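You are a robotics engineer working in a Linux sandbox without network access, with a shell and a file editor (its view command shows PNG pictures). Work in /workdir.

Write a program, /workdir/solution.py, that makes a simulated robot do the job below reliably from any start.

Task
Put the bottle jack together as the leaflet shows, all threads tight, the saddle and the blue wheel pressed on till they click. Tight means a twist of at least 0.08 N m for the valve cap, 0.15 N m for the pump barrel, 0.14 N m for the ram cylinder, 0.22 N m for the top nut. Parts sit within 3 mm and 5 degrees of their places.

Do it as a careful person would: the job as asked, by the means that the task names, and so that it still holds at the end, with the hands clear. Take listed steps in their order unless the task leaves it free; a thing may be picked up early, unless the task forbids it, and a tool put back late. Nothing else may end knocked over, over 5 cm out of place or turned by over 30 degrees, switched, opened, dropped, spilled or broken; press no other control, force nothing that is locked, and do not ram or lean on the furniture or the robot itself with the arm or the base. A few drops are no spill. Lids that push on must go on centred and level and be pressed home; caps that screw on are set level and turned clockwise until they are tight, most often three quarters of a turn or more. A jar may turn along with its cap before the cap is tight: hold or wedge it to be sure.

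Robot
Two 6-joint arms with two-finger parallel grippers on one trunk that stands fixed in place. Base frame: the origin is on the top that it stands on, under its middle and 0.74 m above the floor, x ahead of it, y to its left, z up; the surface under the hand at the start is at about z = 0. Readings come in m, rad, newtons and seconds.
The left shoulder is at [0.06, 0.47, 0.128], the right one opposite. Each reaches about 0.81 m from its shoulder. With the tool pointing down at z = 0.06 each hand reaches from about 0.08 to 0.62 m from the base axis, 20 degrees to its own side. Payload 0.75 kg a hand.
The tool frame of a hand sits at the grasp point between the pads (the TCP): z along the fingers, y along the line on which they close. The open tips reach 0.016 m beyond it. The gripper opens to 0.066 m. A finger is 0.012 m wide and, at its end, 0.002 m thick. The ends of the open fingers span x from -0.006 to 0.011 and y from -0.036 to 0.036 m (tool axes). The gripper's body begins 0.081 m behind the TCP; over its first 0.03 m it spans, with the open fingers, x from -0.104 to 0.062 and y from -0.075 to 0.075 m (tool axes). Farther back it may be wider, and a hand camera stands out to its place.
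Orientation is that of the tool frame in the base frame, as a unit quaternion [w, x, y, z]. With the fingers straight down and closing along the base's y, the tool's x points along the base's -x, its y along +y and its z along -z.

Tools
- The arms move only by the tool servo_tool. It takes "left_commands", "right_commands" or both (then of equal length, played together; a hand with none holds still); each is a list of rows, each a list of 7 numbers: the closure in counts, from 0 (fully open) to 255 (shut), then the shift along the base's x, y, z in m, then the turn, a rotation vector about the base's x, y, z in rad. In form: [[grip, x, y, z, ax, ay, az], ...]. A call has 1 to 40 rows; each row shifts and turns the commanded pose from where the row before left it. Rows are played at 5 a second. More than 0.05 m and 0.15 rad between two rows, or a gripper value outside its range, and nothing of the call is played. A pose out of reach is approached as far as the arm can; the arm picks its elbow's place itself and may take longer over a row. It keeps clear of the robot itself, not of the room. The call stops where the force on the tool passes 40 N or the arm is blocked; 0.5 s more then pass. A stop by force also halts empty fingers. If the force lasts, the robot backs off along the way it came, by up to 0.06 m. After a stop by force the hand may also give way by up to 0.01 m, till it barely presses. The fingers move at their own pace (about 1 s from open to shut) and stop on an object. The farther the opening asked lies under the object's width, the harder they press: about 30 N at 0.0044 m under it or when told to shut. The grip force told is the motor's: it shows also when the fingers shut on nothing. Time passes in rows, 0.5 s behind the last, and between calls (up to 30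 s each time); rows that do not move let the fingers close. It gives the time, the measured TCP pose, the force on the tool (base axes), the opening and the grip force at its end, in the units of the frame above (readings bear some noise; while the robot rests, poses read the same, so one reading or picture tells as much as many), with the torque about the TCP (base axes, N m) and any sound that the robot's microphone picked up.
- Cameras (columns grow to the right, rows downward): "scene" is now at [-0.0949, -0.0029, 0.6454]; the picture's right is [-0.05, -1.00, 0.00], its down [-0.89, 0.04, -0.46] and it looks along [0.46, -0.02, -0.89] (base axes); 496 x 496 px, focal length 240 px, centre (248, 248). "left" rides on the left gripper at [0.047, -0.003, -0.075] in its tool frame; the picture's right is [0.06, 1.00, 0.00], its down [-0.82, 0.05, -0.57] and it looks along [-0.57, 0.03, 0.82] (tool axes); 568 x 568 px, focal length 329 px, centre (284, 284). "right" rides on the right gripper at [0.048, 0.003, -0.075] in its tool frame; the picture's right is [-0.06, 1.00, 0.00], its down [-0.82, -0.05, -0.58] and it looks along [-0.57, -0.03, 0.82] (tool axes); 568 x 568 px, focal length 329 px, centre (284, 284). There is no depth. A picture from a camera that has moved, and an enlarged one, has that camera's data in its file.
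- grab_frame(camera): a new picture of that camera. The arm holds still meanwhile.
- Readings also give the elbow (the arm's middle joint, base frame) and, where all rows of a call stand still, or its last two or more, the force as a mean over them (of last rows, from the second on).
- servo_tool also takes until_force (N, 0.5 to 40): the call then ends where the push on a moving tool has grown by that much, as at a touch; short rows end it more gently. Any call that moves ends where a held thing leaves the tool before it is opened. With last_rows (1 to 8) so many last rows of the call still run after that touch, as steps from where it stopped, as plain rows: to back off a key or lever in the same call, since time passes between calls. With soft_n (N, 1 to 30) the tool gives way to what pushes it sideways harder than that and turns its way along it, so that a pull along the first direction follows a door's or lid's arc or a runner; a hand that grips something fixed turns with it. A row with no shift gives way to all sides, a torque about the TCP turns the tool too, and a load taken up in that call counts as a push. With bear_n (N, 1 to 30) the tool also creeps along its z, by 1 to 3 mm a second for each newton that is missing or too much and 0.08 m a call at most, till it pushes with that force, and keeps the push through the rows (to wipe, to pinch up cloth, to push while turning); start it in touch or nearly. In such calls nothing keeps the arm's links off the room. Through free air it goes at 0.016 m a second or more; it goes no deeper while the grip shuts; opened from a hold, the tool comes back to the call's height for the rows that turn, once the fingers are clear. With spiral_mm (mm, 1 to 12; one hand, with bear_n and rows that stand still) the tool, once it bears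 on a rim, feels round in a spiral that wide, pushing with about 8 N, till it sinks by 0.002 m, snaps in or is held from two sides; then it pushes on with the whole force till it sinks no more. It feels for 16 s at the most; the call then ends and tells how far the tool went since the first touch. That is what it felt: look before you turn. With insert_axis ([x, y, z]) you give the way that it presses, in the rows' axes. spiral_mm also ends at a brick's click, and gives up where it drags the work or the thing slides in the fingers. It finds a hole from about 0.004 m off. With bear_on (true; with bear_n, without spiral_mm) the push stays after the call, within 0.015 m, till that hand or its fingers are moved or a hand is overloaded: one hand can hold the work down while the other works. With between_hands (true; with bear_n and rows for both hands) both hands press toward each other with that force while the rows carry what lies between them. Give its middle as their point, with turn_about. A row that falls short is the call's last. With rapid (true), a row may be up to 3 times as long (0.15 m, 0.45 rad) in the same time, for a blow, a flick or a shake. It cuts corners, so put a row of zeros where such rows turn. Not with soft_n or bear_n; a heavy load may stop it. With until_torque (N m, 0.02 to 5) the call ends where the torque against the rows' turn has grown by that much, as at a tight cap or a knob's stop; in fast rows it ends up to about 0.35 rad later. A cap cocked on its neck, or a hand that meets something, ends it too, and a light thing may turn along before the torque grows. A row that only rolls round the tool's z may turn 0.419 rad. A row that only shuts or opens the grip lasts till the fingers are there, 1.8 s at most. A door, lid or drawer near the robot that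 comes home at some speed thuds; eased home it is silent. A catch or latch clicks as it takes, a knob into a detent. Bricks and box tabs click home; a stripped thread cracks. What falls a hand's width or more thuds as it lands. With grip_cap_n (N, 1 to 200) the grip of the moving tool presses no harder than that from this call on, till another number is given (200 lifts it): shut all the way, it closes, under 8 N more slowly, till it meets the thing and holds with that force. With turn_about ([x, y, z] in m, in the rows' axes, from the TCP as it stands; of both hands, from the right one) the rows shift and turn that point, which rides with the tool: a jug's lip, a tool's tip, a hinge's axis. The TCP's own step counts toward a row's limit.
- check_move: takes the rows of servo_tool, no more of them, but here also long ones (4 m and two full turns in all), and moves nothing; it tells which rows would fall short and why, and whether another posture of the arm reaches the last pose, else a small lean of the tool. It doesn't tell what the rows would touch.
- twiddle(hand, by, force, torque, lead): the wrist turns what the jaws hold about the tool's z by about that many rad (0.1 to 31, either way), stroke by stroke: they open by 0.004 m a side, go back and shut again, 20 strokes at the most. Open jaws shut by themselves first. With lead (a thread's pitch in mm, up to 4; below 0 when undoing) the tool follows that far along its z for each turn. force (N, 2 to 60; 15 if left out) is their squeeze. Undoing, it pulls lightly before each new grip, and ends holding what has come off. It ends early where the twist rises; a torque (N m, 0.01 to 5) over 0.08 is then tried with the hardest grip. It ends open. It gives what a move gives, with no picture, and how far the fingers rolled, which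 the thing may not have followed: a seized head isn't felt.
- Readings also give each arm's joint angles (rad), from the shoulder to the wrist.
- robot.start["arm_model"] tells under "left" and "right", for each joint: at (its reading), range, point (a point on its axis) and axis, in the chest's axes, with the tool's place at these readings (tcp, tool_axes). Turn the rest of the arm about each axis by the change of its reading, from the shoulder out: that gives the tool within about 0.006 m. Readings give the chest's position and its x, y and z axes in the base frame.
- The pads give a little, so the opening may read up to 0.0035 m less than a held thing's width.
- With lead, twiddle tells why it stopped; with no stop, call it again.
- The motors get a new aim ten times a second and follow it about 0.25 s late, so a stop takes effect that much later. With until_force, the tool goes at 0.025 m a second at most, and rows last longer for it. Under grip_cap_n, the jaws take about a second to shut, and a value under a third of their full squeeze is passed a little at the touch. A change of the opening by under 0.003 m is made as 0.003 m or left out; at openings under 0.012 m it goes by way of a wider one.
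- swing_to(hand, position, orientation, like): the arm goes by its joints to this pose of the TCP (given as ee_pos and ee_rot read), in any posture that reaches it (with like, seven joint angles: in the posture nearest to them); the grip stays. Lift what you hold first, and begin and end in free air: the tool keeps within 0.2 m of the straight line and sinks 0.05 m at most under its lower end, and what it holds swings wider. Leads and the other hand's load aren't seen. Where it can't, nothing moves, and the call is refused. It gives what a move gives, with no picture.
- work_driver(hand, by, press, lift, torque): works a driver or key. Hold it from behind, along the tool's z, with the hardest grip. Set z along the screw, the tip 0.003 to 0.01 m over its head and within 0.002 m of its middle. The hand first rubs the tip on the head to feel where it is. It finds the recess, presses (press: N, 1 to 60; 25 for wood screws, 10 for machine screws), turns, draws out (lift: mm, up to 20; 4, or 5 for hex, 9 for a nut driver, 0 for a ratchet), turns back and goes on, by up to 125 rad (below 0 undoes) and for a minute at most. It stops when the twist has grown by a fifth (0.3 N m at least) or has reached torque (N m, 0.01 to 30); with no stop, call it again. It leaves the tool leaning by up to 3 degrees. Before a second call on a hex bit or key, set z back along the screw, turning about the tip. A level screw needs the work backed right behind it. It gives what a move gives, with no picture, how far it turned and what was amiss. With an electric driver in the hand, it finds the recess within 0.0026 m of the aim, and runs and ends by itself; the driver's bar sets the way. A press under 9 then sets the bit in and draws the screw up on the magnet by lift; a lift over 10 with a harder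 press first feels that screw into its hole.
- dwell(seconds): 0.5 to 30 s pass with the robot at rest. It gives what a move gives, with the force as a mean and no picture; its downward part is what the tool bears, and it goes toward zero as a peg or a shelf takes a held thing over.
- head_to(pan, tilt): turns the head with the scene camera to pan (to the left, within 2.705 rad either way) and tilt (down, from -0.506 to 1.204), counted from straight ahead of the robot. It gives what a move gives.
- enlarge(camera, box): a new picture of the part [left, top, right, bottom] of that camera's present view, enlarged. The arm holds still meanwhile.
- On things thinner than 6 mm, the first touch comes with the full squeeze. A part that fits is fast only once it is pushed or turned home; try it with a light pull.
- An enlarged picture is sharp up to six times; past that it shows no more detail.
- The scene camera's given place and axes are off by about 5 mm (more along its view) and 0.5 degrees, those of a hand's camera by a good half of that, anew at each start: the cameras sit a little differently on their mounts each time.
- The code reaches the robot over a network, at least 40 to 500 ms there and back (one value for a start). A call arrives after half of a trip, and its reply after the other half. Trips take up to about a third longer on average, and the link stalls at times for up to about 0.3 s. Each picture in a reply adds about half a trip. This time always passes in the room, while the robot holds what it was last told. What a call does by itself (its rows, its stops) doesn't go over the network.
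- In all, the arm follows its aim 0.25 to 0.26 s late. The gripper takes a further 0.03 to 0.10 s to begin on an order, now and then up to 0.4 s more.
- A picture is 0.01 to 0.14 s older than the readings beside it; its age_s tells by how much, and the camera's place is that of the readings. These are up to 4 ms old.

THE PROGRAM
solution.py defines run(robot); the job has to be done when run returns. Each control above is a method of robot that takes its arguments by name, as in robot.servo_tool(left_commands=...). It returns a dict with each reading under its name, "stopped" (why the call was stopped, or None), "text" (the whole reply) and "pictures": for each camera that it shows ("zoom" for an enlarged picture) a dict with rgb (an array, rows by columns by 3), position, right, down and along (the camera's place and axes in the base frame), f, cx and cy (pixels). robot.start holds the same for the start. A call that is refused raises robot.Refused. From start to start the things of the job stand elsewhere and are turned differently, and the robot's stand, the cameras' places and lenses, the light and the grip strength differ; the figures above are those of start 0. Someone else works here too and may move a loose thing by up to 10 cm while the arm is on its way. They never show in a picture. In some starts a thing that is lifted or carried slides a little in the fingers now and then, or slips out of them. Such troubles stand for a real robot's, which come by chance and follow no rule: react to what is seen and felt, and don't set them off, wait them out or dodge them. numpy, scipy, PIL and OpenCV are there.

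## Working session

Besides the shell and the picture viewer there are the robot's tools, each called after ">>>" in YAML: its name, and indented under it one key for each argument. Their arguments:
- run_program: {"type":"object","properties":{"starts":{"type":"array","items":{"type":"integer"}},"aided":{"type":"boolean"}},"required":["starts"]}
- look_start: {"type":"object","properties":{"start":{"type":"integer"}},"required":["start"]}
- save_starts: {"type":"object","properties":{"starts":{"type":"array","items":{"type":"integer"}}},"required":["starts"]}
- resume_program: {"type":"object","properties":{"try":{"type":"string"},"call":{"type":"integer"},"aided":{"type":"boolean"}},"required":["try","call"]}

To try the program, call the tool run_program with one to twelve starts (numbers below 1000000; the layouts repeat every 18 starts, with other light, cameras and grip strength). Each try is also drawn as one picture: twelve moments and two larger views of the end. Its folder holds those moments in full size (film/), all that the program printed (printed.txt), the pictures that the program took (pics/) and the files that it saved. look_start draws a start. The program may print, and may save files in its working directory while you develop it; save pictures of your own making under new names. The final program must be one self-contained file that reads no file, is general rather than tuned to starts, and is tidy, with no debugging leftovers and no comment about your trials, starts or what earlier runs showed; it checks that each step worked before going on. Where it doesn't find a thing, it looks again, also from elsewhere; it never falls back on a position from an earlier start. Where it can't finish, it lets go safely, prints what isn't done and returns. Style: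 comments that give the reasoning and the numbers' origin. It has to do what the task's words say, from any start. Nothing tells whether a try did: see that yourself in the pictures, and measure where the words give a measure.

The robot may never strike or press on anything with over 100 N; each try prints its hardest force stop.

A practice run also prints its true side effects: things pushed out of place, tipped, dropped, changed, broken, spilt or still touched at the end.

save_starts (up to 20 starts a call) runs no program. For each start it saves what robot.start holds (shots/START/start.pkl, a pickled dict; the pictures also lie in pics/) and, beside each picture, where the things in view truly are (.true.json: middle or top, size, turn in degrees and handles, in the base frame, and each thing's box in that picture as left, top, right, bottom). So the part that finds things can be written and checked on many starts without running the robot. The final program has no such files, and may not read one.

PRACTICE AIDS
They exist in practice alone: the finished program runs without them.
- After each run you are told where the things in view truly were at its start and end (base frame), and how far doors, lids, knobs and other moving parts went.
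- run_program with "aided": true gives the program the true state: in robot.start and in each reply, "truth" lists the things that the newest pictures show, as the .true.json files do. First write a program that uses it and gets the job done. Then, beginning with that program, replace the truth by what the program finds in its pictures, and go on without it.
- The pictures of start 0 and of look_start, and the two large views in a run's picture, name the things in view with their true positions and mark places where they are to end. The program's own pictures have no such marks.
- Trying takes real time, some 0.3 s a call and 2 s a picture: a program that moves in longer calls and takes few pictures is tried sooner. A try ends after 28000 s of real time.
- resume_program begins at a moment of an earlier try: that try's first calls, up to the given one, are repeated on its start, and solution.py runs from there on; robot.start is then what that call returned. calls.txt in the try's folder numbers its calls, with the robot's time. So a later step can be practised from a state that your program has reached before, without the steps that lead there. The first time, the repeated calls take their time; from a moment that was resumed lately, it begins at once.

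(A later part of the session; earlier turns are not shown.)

View /tmp/a.png

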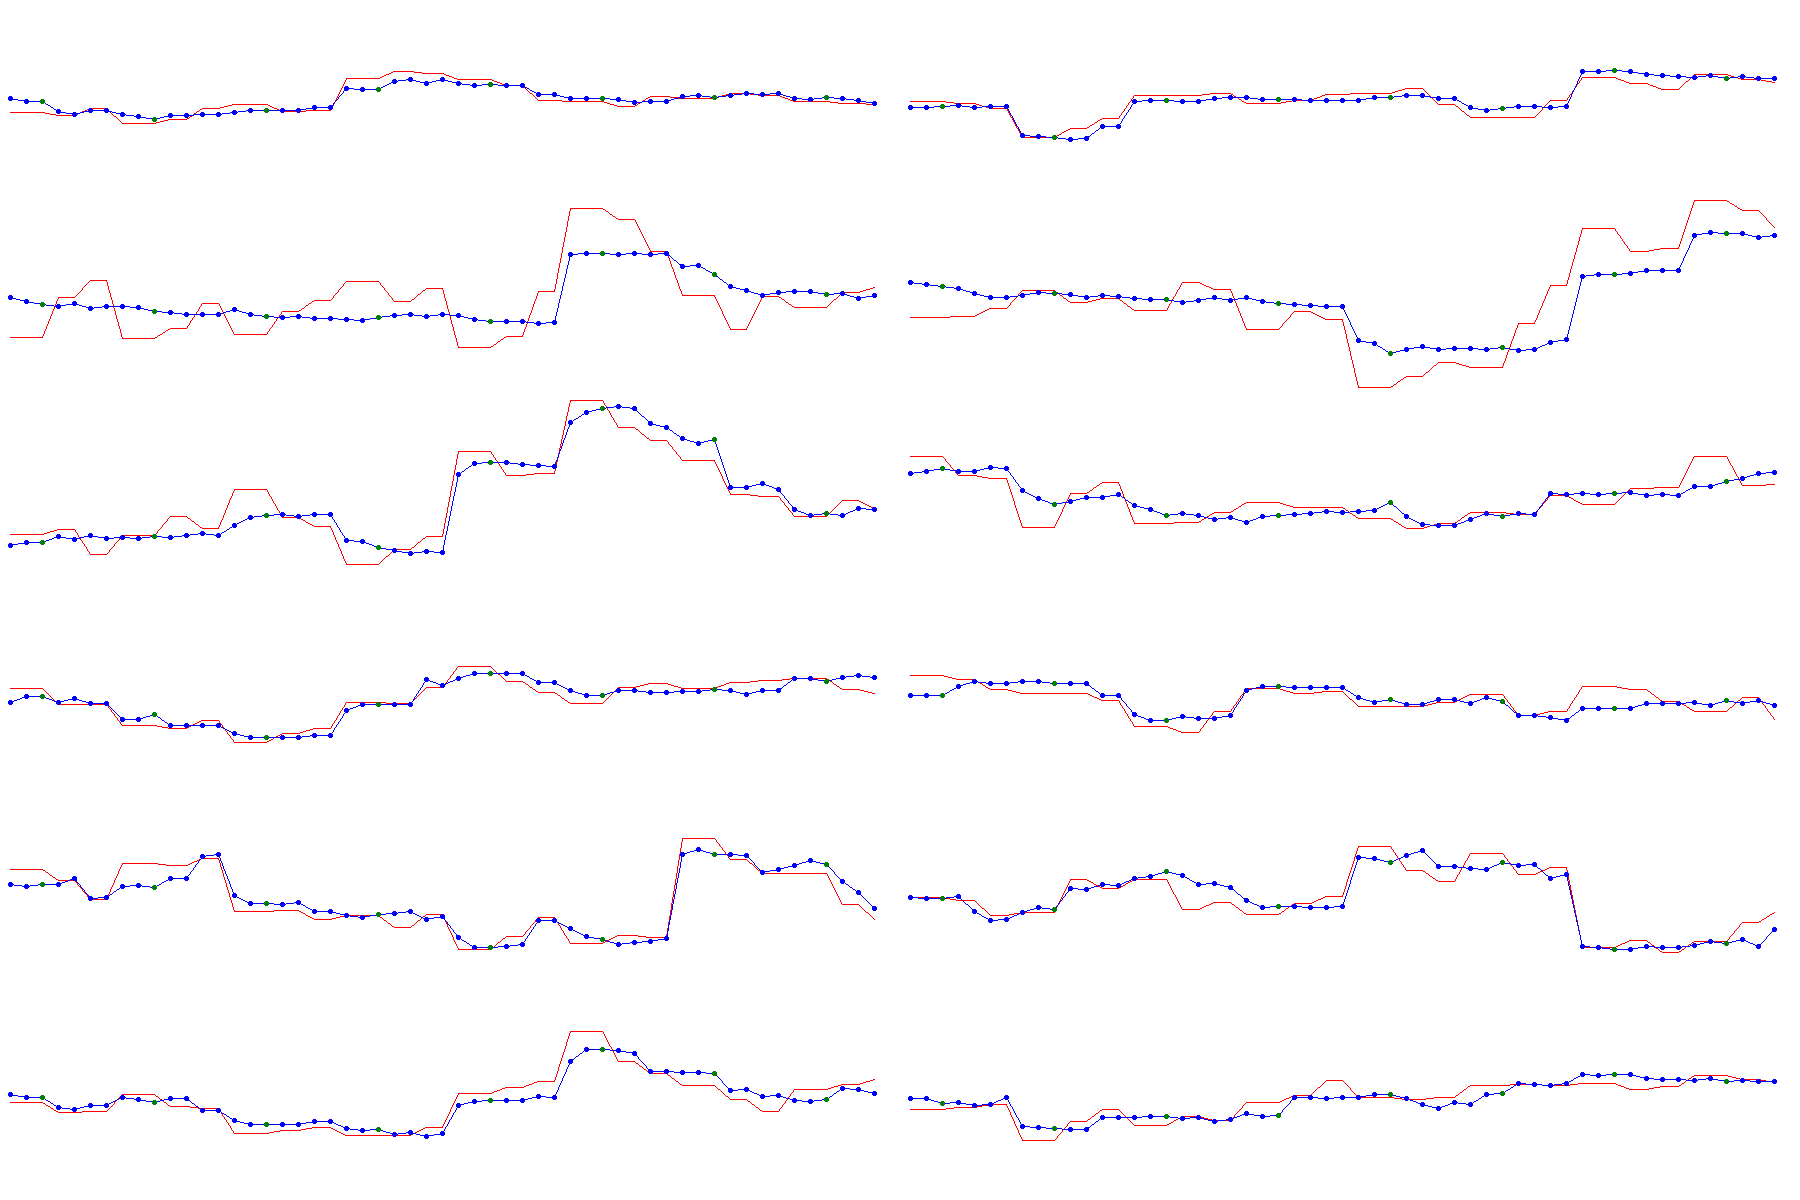

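```bash
cd /workdir && ls dev && wc -l dev/m[0-9]*.py && cat dev/m1_geometry.py dev/m2_parts.py
```

```text
ba.py
basefit.pkl
basefit.py
basefit2.py
basefit3.pkl
basefit3.py
build.sh
devhead.py
dims.txt
fing.py
fing2.py
kin.py
kin2.py
layouts.pkl
lib.py
m1_geometry.py
m2_parts.py
m3_vision.py
m4_find.py
m5_arm.py
m6_room.py
m7_bench.py
m8_plan.py
m9_job.py
mk.sh
show.sh
snaps.py
t_dims.py
t_find.py
t_fric.py
t_hyst.py
t_plan.py
t_room.py
t_step.py
x_c.py
x_close.py
x_common.py
x_drag.py
x_hook.py
x_probe.py
x_raw.py
x_ring.py
x_step.py
x_steps.py
  257 dev/m1_geometry.py
  143 dev/m2_parts.py
  135 dev/m3_vision.py
  202 dev/m4_find.py
  183 dev/m5_arm.py
  120 dev/m6_room.py
  230 dev/m7_bench.py
  224 dev/m8_plan.py
  328 dev/m9_job.py
 1822 total
import functools
import itertools

import cv2
import numpy as np
from scipy.optimize import least_squares, linear_sum_assignment
from scipy.spatial.transform import Rotation

MM = 1e-3
DEG = np.pi / 180
X, Y, Z = np.eye(3)


# ---------------------------------------------------------------- rigid motions

def turn(vector):
    """The rotation matrix of a rotation vector."""
    return cv2.Rodrigues(np.asarray(vector, float).reshape(3, 1))[0]


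def turn_of(matrix):
    """The rotation vector of a rotation matrix."""
    return Rotation.from_matrix(matrix[:3, :3]).as_rotvec()


def pose(at=(0, 0, 0), rot=None):
    """A 4 x 4 pose from a place and a rotation (vector or matrix)."""
    T = np.eye(4)
    T[:3, 3] = at
    if rot is not None:
        T[:3, :3] = rot if np.ndim(rot) == 2 else turn(rot)
    return T


def inv(T):
    return pose(-T[:3, :3].T @ T[:3, 3], T[:3, :3].T)


def carry(T, points):
    return np.asarray(points, float) @ T[:3, :3].T + T[:3, 3]


def shifted(T, by):
    """The pose moved along the axes that it is given in."""
    return pose(T[:3, 3] + by, T[:3, :3])


def nudged(T, step):
    """The pose moved by step[:3] and turned by step[3:], in its own axes."""
    return T @ pose(step[:3], step[3:])


def step_between(A, B):
    """The step that nudges A to B."""
    D = inv(A) @ B
    return np.r_[D[:3, 3], turn_of(D)]


def step_map(frame):
    """The matrix that turns a small step of a body into the step of a frame fixed in it."""
    back = frame[:3, :3].T
    return np.block([[back, back @ np.cross(np.eye(3), frame[:3, 3]).T], [np.zeros((3, 3)), back]])


def unit(v):
    v = np.asarray(v, float)
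    return v / np.maximum(np.linalg.norm(v, axis=-1, keepdims=True), 1e-12)


def swing(a, b):
    """The smallest rotation that takes direction a to direction b."""
    axis = np.cross(a, b)
    return turn(unit(axis) * np.arctan2(np.linalg.norm(axis), np.dot(a, b)))


def between(A, B, share):
    """The pose that share of the way from A to B, on a straight line."""
    return pose(A[:3, 3] + share * (B[:3, 3] - A[:3, 3]), A[:3, :3] @ turn(share * turn_of(inv(A) @ B)))


def yaw_of(T):
    return np.arctan2(T[1, 0], T[0, 0])


def wrap(angle):
    return (angle + np.pi) % (2 * np.pi) - np.pi


# ---------------------------------------------------------------- solids

EDGE_STEP = 1.5 * MM   # spacing of the points that stand for an edge


def line_points(a, b):
    n = int(np.clip(np.linalg.norm(b - a) / EDGE_STEP, 1, 40))
    return a + ((np.arange(n) + 0.5) / n)[:, None] * (b - a), np.tile(unit(b - a), (n, 1))


class Lathe:
    """A turned solid. Its outline is a list of (radius, height) in mm that runs
    outward along the underside, up the outside and inward along the top."""

    def __init__(self, stuff, outline, at=(0, 0, 0), rot=None):
        self.stuff = stuff
        self.T = pose(np.array(at) * MM, rot)
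        self.outline = o = np.array(outline, float) * MM
        self.r0, self.z0 = o[:-1].T
        self.dr, self.dz = np.diff(o, axis=0).T
        low, high = o[:, 1].min(), o[:, 1].max()
        self.centre = carry(self.T, [0, 0, (low + high) / 2])
        self.radius = np.hypot(o[:, 0].max(), (high - low) / 2)
        points, tangents = [], []
        for r, z in (o[:-1] if np.allclose(o[0], o[-1]) else o):
            if r > 0:
                n = int(np.clip(2 * np.pi * r / EDGE_STEP, 24, 72))
                c, s = np.cos(np.arange(n) * 2 * np.pi / n), np.sin(np.arange(n) * 2 * np.pi / n)
                points.append(np.c_[r * c, r * s, np.full(n, z)])
                tangents.append(np.c_[-s, c, np.zeros(n)])
        self.points = carry(self.T, np.vstack(points))
        self.tangents = np.vstack(tangents) @ self.T[:3, :3].T

    def placed(self, T):
        T = T @ self.T
        return Lathe(self.stuff, self.outline / MM, T[:3, 3] / MM, T[:3, :3])

    def edges(self, eye):
        """Its circles, and the lines along which sight from the eye grazes its walls."""
        e = carry(inv(self.T), eye)
        away, side = np.hypot(e[0], e[1]), np.arctan2(e[1], e[0])
        points, tangents = [self.points], [self.tangents]
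        for r0, z0, dr, dz in zip(self.r0, self.z0, self.dr, self.dz):
            if dz > 1.4 * MM and abs(r0 + dr / dz * (e[2] - z0)) < away:
                half = np.arccos((r0 + dr / dz * (e[2] - z0)) / away)
                for a in (side - half, side + half):
                    u = np.array([np.cos(a), np.sin(a), 0])
                    p, t = line_points(*carry(self.T, [u * r0 + Z * z0, u * (r0 + dr) + Z * (z0 + dz)]))
                    points.append(p)
                    tangents.append(t)
        return np.vstack(points), np.vstack(tangents)

    def hit(self, eye, rays):
        """How far each ray goes till it meets the solid, and the normal there."""
        o, d = carry(inv(self.T), eye), rays @ self.T[:3, :3]
        dx, dy, dz = d.T[:, :, None]
        flat = np.abs(self.dz) < 1e-9
        slope = self.dr / np.where(flat, 1, self.dz)
        r_eye = self.r0 + slope * (o[2] - self.z0)
        a = dx * dx + dy * dy - (slope * dz) ** 2
        b = o[0] * dx + o[1] * dy - r_eye * slope * dz
        c = o[0] ** 2 + o[1] ** 2 - r_eye ** 2
        with np.errstate(all="ignore"):
            root = np.sqrt(b * b - a * c)
            t = np.where(flat, (self.z0 - o[2]) / dz, np.stack([(-b - root) / a, (-b + root) / a]))
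            share = np.where(flat, (np.hypot(o[0] + t * dx, o[1] + t * dy) - self.r0) / self.dr,
                             (o[2] + t * dz - self.z0) / self.dz)
            t = np.where((share >= 0) & (share <= 1) & (t > 0), t, np.inf).min(axis=0)
        k = t.argmin(axis=1)
        t = t[np.arange(len(t)), k]
        outward = unit((o + np.where(np.isfinite(t), t, 0)[:, None] * d) * [1, 1, 0])
        return t, unit(outward * self.dz[k, None] - Z * self.dr[k, None]) @ self.T[:3, :3].T

    def gaps(self, points):
        """How far points are from the cylinder that holds the solid."""
        p = carry(inv(self.T), points)
        (_, low), (radius, high) = self.outline.min(axis=0), self.outline.max(axis=0)
        out, up = np.hypot(p[:, 0], p[:, 1]) - radius, np.maximum(low - p[:, 2], p[:, 2] - high)
        return np.where((out > 0) & (up > 0), np.hypot(out, up), np.maximum(out, up))

    def skin(self, spacing):
        """Points all over that cylinder's wall."""
        (_, low), (radius, high) = self.outline.min(axis=0), self.outline.max(axis=0)
        angles = np.linspace(0, 2 * np.pi, max(8, int(2 * np.pi * radius / spacing)), endpoint=False)
        return carry(self.T, [(radius * np.cos(a), radius * np.sin(a), z) for a in angles
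                              for z in np.linspace(low, high, int((high - low) / spacing) + 2)])


class Block:
    """A convex solid between two polygons with as many corners each (mm)."""

    def __init__(self, stuff, lower, upper):
        self.stuff = stuff
        lower, upper = np.array(lower, float) * MM, np.array(upper, float) * MM
        self.corners = np.vstack([lower, upper])
        self.centre = self.corners.mean(axis=0)
        self.radius = np.linalg.norm(self.corners - self.centre, axis=1).max()
        after, above = np.roll(lower, -1, axis=0), np.roll(upper, -1, axis=0)
        walls = unit(np.cross(above - lower, upper - after))
        ends = [unit(np.cross(p[len(p) // 3] - p[0], p[2 * len(p) // 3] - p[0])) for p in (lower, upper)]
        on = np.vstack([(lower + after + upper + above) / 4, lower[:1], upper[:1]])
        normals = np.vstack([walls, ends])
        self.normals = normals * np.sign(np.sum(normals * (on - self.centre), axis=1))[:, None]
        self.offsets = np.sum(self.normals * on, axis=1)
        walls = self.normals[:-2]
        sharp = np.sum(walls * np.roll(walls, 1, axis=0), axis=1) < np.cos(35 * DEG)
        lines = [*zip(lower, after), *zip(upper, above), *zip(lower[sharp], upper[sharp])]
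        self.points, self.tangents = map(np.vstack, zip(*(line_points(a, b) for a, b in lines)))

    def placed(self, T):
        return Block(self.stuff, *np.split(carry(T, self.corners) / MM, 2))

    def edges(self, eye):
        return self.points, self.tangents

    def hit(self, eye, rays):
        rate = rays @ self.normals.T
        with np.errstate(all="ignore"):
            t = (self.offsets - self.normals @ eye) / rate
        enter = np.where(rate < 0, t, -np.inf)
        near, far = enter.max(axis=1), np.where(rate >= 0, t, np.inf).min(axis=1)
        return np.where((near < far) & (near > 0), near, np.inf), self.normals[enter.argmax(axis=1)]

    def gaps(self, points):
        """How far points are from the solid, at least."""
        return (points @ self.normals.T - self.offsets).max(axis=1)

    def skin(self, spacing):
        """Points all over its walls."""
        lower, upper = np.split(self.corners, 2)
        points = []
        for share in np.linspace(0, 1, int(np.linalg.norm(upper - lower, axis=1).max() / spacing) + 2):
            ring = lower + share * (upper - lower)
            points += [np.linspace(a, b, int(np.linalg.norm(b - a) / spacing) + 1, endpoint=False)
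                       for a, b in zip(ring, np.roll(ring, -1, axis=0))]
        return np.vstack(points)


def prism(stuff, polygon, z0, z1):
    return Block(stuff, [(x, y, z0) for x, y in polygon], [(x, y, z1) for x, y in polygon])


def box(stuff, x0, x1, y0, y1, z0, z1):
    return prism(stuff, [(x0, y0), (x1, y0), (x1, y1), (x0, y1)], z0, z1)


def rounded(half_x, half_y, radius):
    """A rectangle with round corners."""
    return [(sx * (half_x - radius) + radius * np.cos(a), sy * (half_y - radius) + radius * np.sin(a))
            for k, (sx, sy) in enumerate([(1, 1), (-1, 1), (-1, -1), (1, -1)])
            for a in (k + np.linspace(0, 1, 5)) * np.pi / 2]


def cast(bodies, rays):
    """What rays from the origin meet first among bodies, a list of (solids, pose):
    the distance, the body's number (-1 for none), the stuff and the normal."""
    far, owner = np.full(len(rays), np.inf), np.full(len(rays), -1)
    stuff, normal = np.zeros(len(rays), int), np.zeros((len(rays), 3))
    for number, (solids, T) in enumerate(bodies):
        eye, local = inv(T)[:3, 3], rays @ T[:3, :3]
        for solid in solids:
            to = solid.centre - eye
            close = np.flatnonzero(to @ to - (local @ to) ** 2 < 1.01 * solid.radius ** 2)
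            if len(close):
                t, n = solid.hit(eye, local[close])
                first = t < far[close]
                k = close[first]
                far[k], owner[k], stuff[k], normal[k] = t[first], number, solid.stuff, n[first] @ T[:3, :3].T
    return far, owner, stuff, normal


# ---------------------------------------------------------------- the parts
# All sizes are in mm, measured in enlarged camera pictures. A round part has its own z along its
# axis, pointing away from the place that it goes into, and its origin in the end that goes first.

TABLE, RED, STEEL, BLACK, BRASS, BLUE, COPPER, PAPER, FINGER = range(9)

PLATE = 18.0
PORTS = [(-67, 29), (-67, -29)]
RING, STUD, WHEEL_STUD = (-27, 0), (65, 0), (55, -33)
PIVOT = (23, 0, 93)
FORK = 14.4   # half the outer width of the fork
RACK = [("seal", (0, 0, 0)), ("seal", (-80, 0, 0)), ("washer", (58, -17, 0))]


def rod(stuff, radius, z0, z1, chamfer=0.0, at=(0, 0, 0), rot=None):
    top = [(radius, z1 - chamfer), (radius - chamfer, z1)] if chamfer else [(radius, z1)]
    return Lathe(stuff, [(0, z0), (radius, z0), *top, (0, z1)], at, rot)


def tube(stuff, inner, outer, z0, z1, at=(0, 0, 0)):
    return Lathe(stuff, [(inner, z0), (outer, z0), (outer, z1), (inner, z1), (inner, z0)], at)


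def spot(radius, at, rot=None):
    """A hole, drawn as a dark disc."""
    return Lathe(BLACK, [(radius, 0.05), (0, 0.05)], at, rot)


def base_solids():
    edge, top = rounded(86.7, 46.7, 11.7), rounded(85.7, 45.7, 10.7)
    solids = [prism(RED, edge, 1, PLATE - 1),
              Block(RED, [(*p, PLATE - 1) for p in edge], [(*p, PLATE) for p in top]),
              box(RED, 10.4, 33.6, -FORK, FORK, PLATE, 82.1), box(RED, 10.4, 13.4, -9.1, 9.1, 82.1, 97.4),
              tube(STEEL, 16.45, 21.5, PLATE, 29.2, (*RING, 0)),
              rod(STEEL, 6.9, PLATE, 30.8, at=(*STUD, 0)), spot(1.8, (*STUD, 30.8)),
              rod(RED, 8, PLATE, 22.3, at=(*WHEEL_STUD, 0)), rod(STEEL, 4, 22.3, 32.7, at=(*WHEEL_STUD, 0))]
    for side, port in zip((1, -1), PORTS):
        solids += [rod(RED, 12.9, PLATE, 23.1, at=(*port, 0)), tube(STEEL, 6.3, 10.35, 23.1, 31.7, (*port, 0)),
                   box(RED, 10.4, 33.6, *sorted((side * 9.1, side * FORK)), 82.1, 101.7),
                   spot(4.2, (PIVOT[0], side * FORK, PIVOT[2]), -side * X * np.pi / 2),
                   spot(4.2, (PIVOT[0], side * 9.1, PIVOT[2]), side * X * np.pi / 2)]
    return solids


def polygon(n, radius):
    return [(radius * np.cos(a), radius * np.sin(a)) for a in np.arange(n) * 2 * np.pi / n]


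def hole(radius, at, rot=None):
    """A hole in a black part."""
    return Lathe(TABLE, [(radius, 0.05), (0, 0.05)], at, rot)


SHAPE = {
    "base": base_solids(),
    "valve": [rod(BRASS, 6, 0.4, 10.2), rod(BLACK, 6.05, 10.2, 12.2), rod(BRASS, 6, 12.2, 23.6, 1)],
    "cap": [Lathe(STEEL, [(0, 21), (10.6, 21), (10.6, 0), (14.4, 0), (14.4, 23.5), (12.9, 25), (0, 25)])],
    "washer": [tube(COPPER, 7.4, 13.9, 0.2, 2.2)],
    "barrel": [tube(STEEL, 7.2, 12.8, 0.2, 13), tube(STEEL, 5.4, 12.8, 13, 35.8), tube(STEEL, 5.4, 8, 35.8, 40.8)],
    "seal": [tube(BLACK, 22, 27.25, 0.5, 4.5)],
    "cylinder": [tube(STEEL, 11.6, 16, 0.6, 114.4)],
    "ram": [rod(STEEL, 11, 0, 136.4, 1), rod(STEEL, 6, 136.4, 146, 1)],
    "tank": [tube(RED, 22, 25.45, 0.4, 25), tube(BRASS, 22, 25.45, 25, 59), tube(RED, 22, 25.45, 59, 80),
             tube(RED, 16.6, 25.45, 80, 84.5), tube(RED, 16.6, 20.5, 84.5, 89.5)],
    "nut": [tube(STEEL, 16.4, 27.2, 0.2, 3.5), prism(STEEL, polygon(6, 26.7), 3.5, 25.9), spot(11.6, (0, 0, 25.9))],
    "wheel": [rod(BLUE, 12.4, 0, 16.6)],
    "saddle": [rod(BLACK, 15.9, 0, 16, 1.4)],
    "spring": [tube(BLACK, 9, 11.2, 0.4, 19.4)],
    "plunger": [rod(STEEL, 5, 0.3, 35.6), rod(STEEL, 12.4, 35.6, 41.7, 0.8)],
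    "lever": [box(BLACK, -8.7, 8.7, -7.9, 7.9, 0, 69), rod(BLACK, 9.4, 69, 107), hole(6.5, (0, 0, 107)),
              hole(4.5, (0, 7.9, 9), -X * np.pi / 2), hole(4.5, (0, -7.9, 9), X * np.pi / 2)],
    "pin": [rod(STEEL, 3.9, 0.3, 34.3), rod(BRASS, 10.3, 34.3, 55.7)],
    "handle": [rod(STEEL, 6, 0.3, 80), rod(RED, 11.25, 80, 163.5, 1.5)],
    # The rack, about its inner seal: the board, two rails under each seal, the washer's peg and a socket.
    "rack": [box(TABLE, -112, 117, -40, 40, 0, 6), *(box(TABLE, x - 3, x + 3, -35, 35, 6, 16) for x in (-93, -67, -13, 13)),
             rod(TABLE, 10, 6, 16, at=(58, -17, 0)), rod(TABLE, 5, 16, 23, at=(58, -17, 0)), rod(TABLE, 11, 6, 32, at=(100, 22, 0))],
    # An A3 sheet on a stand that leans back by 30 degrees.
    "leaflet": [Block(PAPER, [(0, -210, 0), (150, -210, 0), (150, 210, 0), (0, 210, 0)],
                      [(148, -210, 257), (152, -210, 257), (152, 210, 257), (148, 210, 257)])],
}


def lying(length, radius, other=None):
    """How a round part lies, with its middle over the origin and its z along x. With other, it
    rests on that radius at its own origin and on the first one at its far end."""
    other = radius if other is None else other
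    slope = np.arctan2(radius - other, length)
    return pose((-length / 2 * MM, 0, other * MM), Y * (np.pi / 2 - slope))


def standing(height=0.0):
    return pose((0, 0, height * MM))


def overturned(length):
    return pose((0, 0, length * MM), X * np.pi)


# The ways in which each kind rests, each with the turn after which it looks the same (0: any).
# The first is how it is laid out for the job; the others occur after a fall.
FULL, HALF = 2 * np.pi, np.pi
RESTS = {
    "base": [(standing(), FULL)],
    "valve": [(standing(), 0), (lying(24, 6), HALF)],
    "cap": [(standing(), 0), (lying(25, 14), FULL), (overturned(25), 0)],
    "washer": [(standing(16), 0), (standing(), 0)],
    "barrel": [(lying(41, 12.6), FULL), (standing(), 0), (overturned(41), 0)],
    "seal": [(standing(16), 0), (standing(), 0)],
    "cylinder": [(lying(115, 15.6), HALF), (standing(), 0)],
    "ram": [(standing(), 0), (lying(146, 11), FULL)],
    "tank": [(standing(), 0), (lying(90, 25), FULL), (overturned(90), 0)],
    "nut": [(standing(), FULL / 6), (overturned(26), FULL / 6)],
    "wheel": [(standing(), 0), (lying(16.6, 12), FULL), (overturned(16.6), 0)],
    "saddle": [(standing(), 0), (lying(16, 15.5), FULL), (overturned(16), 0)],
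    "spring": [(standing(), 0), (lying(20, 11), HALF)],
    "plunger": [(standing(), 0), (lying(36, 12.4, 5), FULL), (overturned(42), 0)],
    "lever": [(lying(107, 9.2), FULL)],
    "pin": [(lying(56, 9.8), FULL), (overturned(56), 0)],
    "handle": [(lying(165, 11), FULL)],
}
COUNT = {kind: 2 if kind in ("valve", "cap", "seal") else 1 for kind in RESTS}


@functools.lru_cache(64)
def finger_solids(width):
    """Both fingers at an opening (mm), in the tool's axes. Each row: z, back and front x, inner and outer y from the
    half opening. The inner faces draw apart behind the tips, so the fingers pinch with their ends."""
    sections = [(16.6, -1.7, 8.4, 0, 1.3), (-30, -18, 17.5, 4.5, 22.5), (-44, -25, 27, 5.9, 27),
                (-52, -27, 28.5, 6.7, 28), (-75, -21, 21, 7, 28)]
    solids = []
    for side in (1, -1):
        rings = [[(x, side * (width / 2 + y), z) for x, y in ((x0, y0), (x1, y0), (x1, y1), (x0, y1))]
                 for z, x0, x1, y0, y1 in sections]
        solids += [Block(FINGER, a, b) for a, b in zip(rings, rings[1:])]
    return solids


# The gripper's body, its camera, the bracket across from that, and the wrist, in the tool's axes.
PALM = [box(FINGER, -22, 22, -78, 78, -95, -72), box(FINGER, -35, 35, -75, 75, -115, -95),
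        box(FINGER, 35, 62, -22, 22, -115, -70), box(FINGER, -115, -35, -32, 32, -130, -90),
        box(FINGER, -38, 38, -38, 38, -165, -115)]
```

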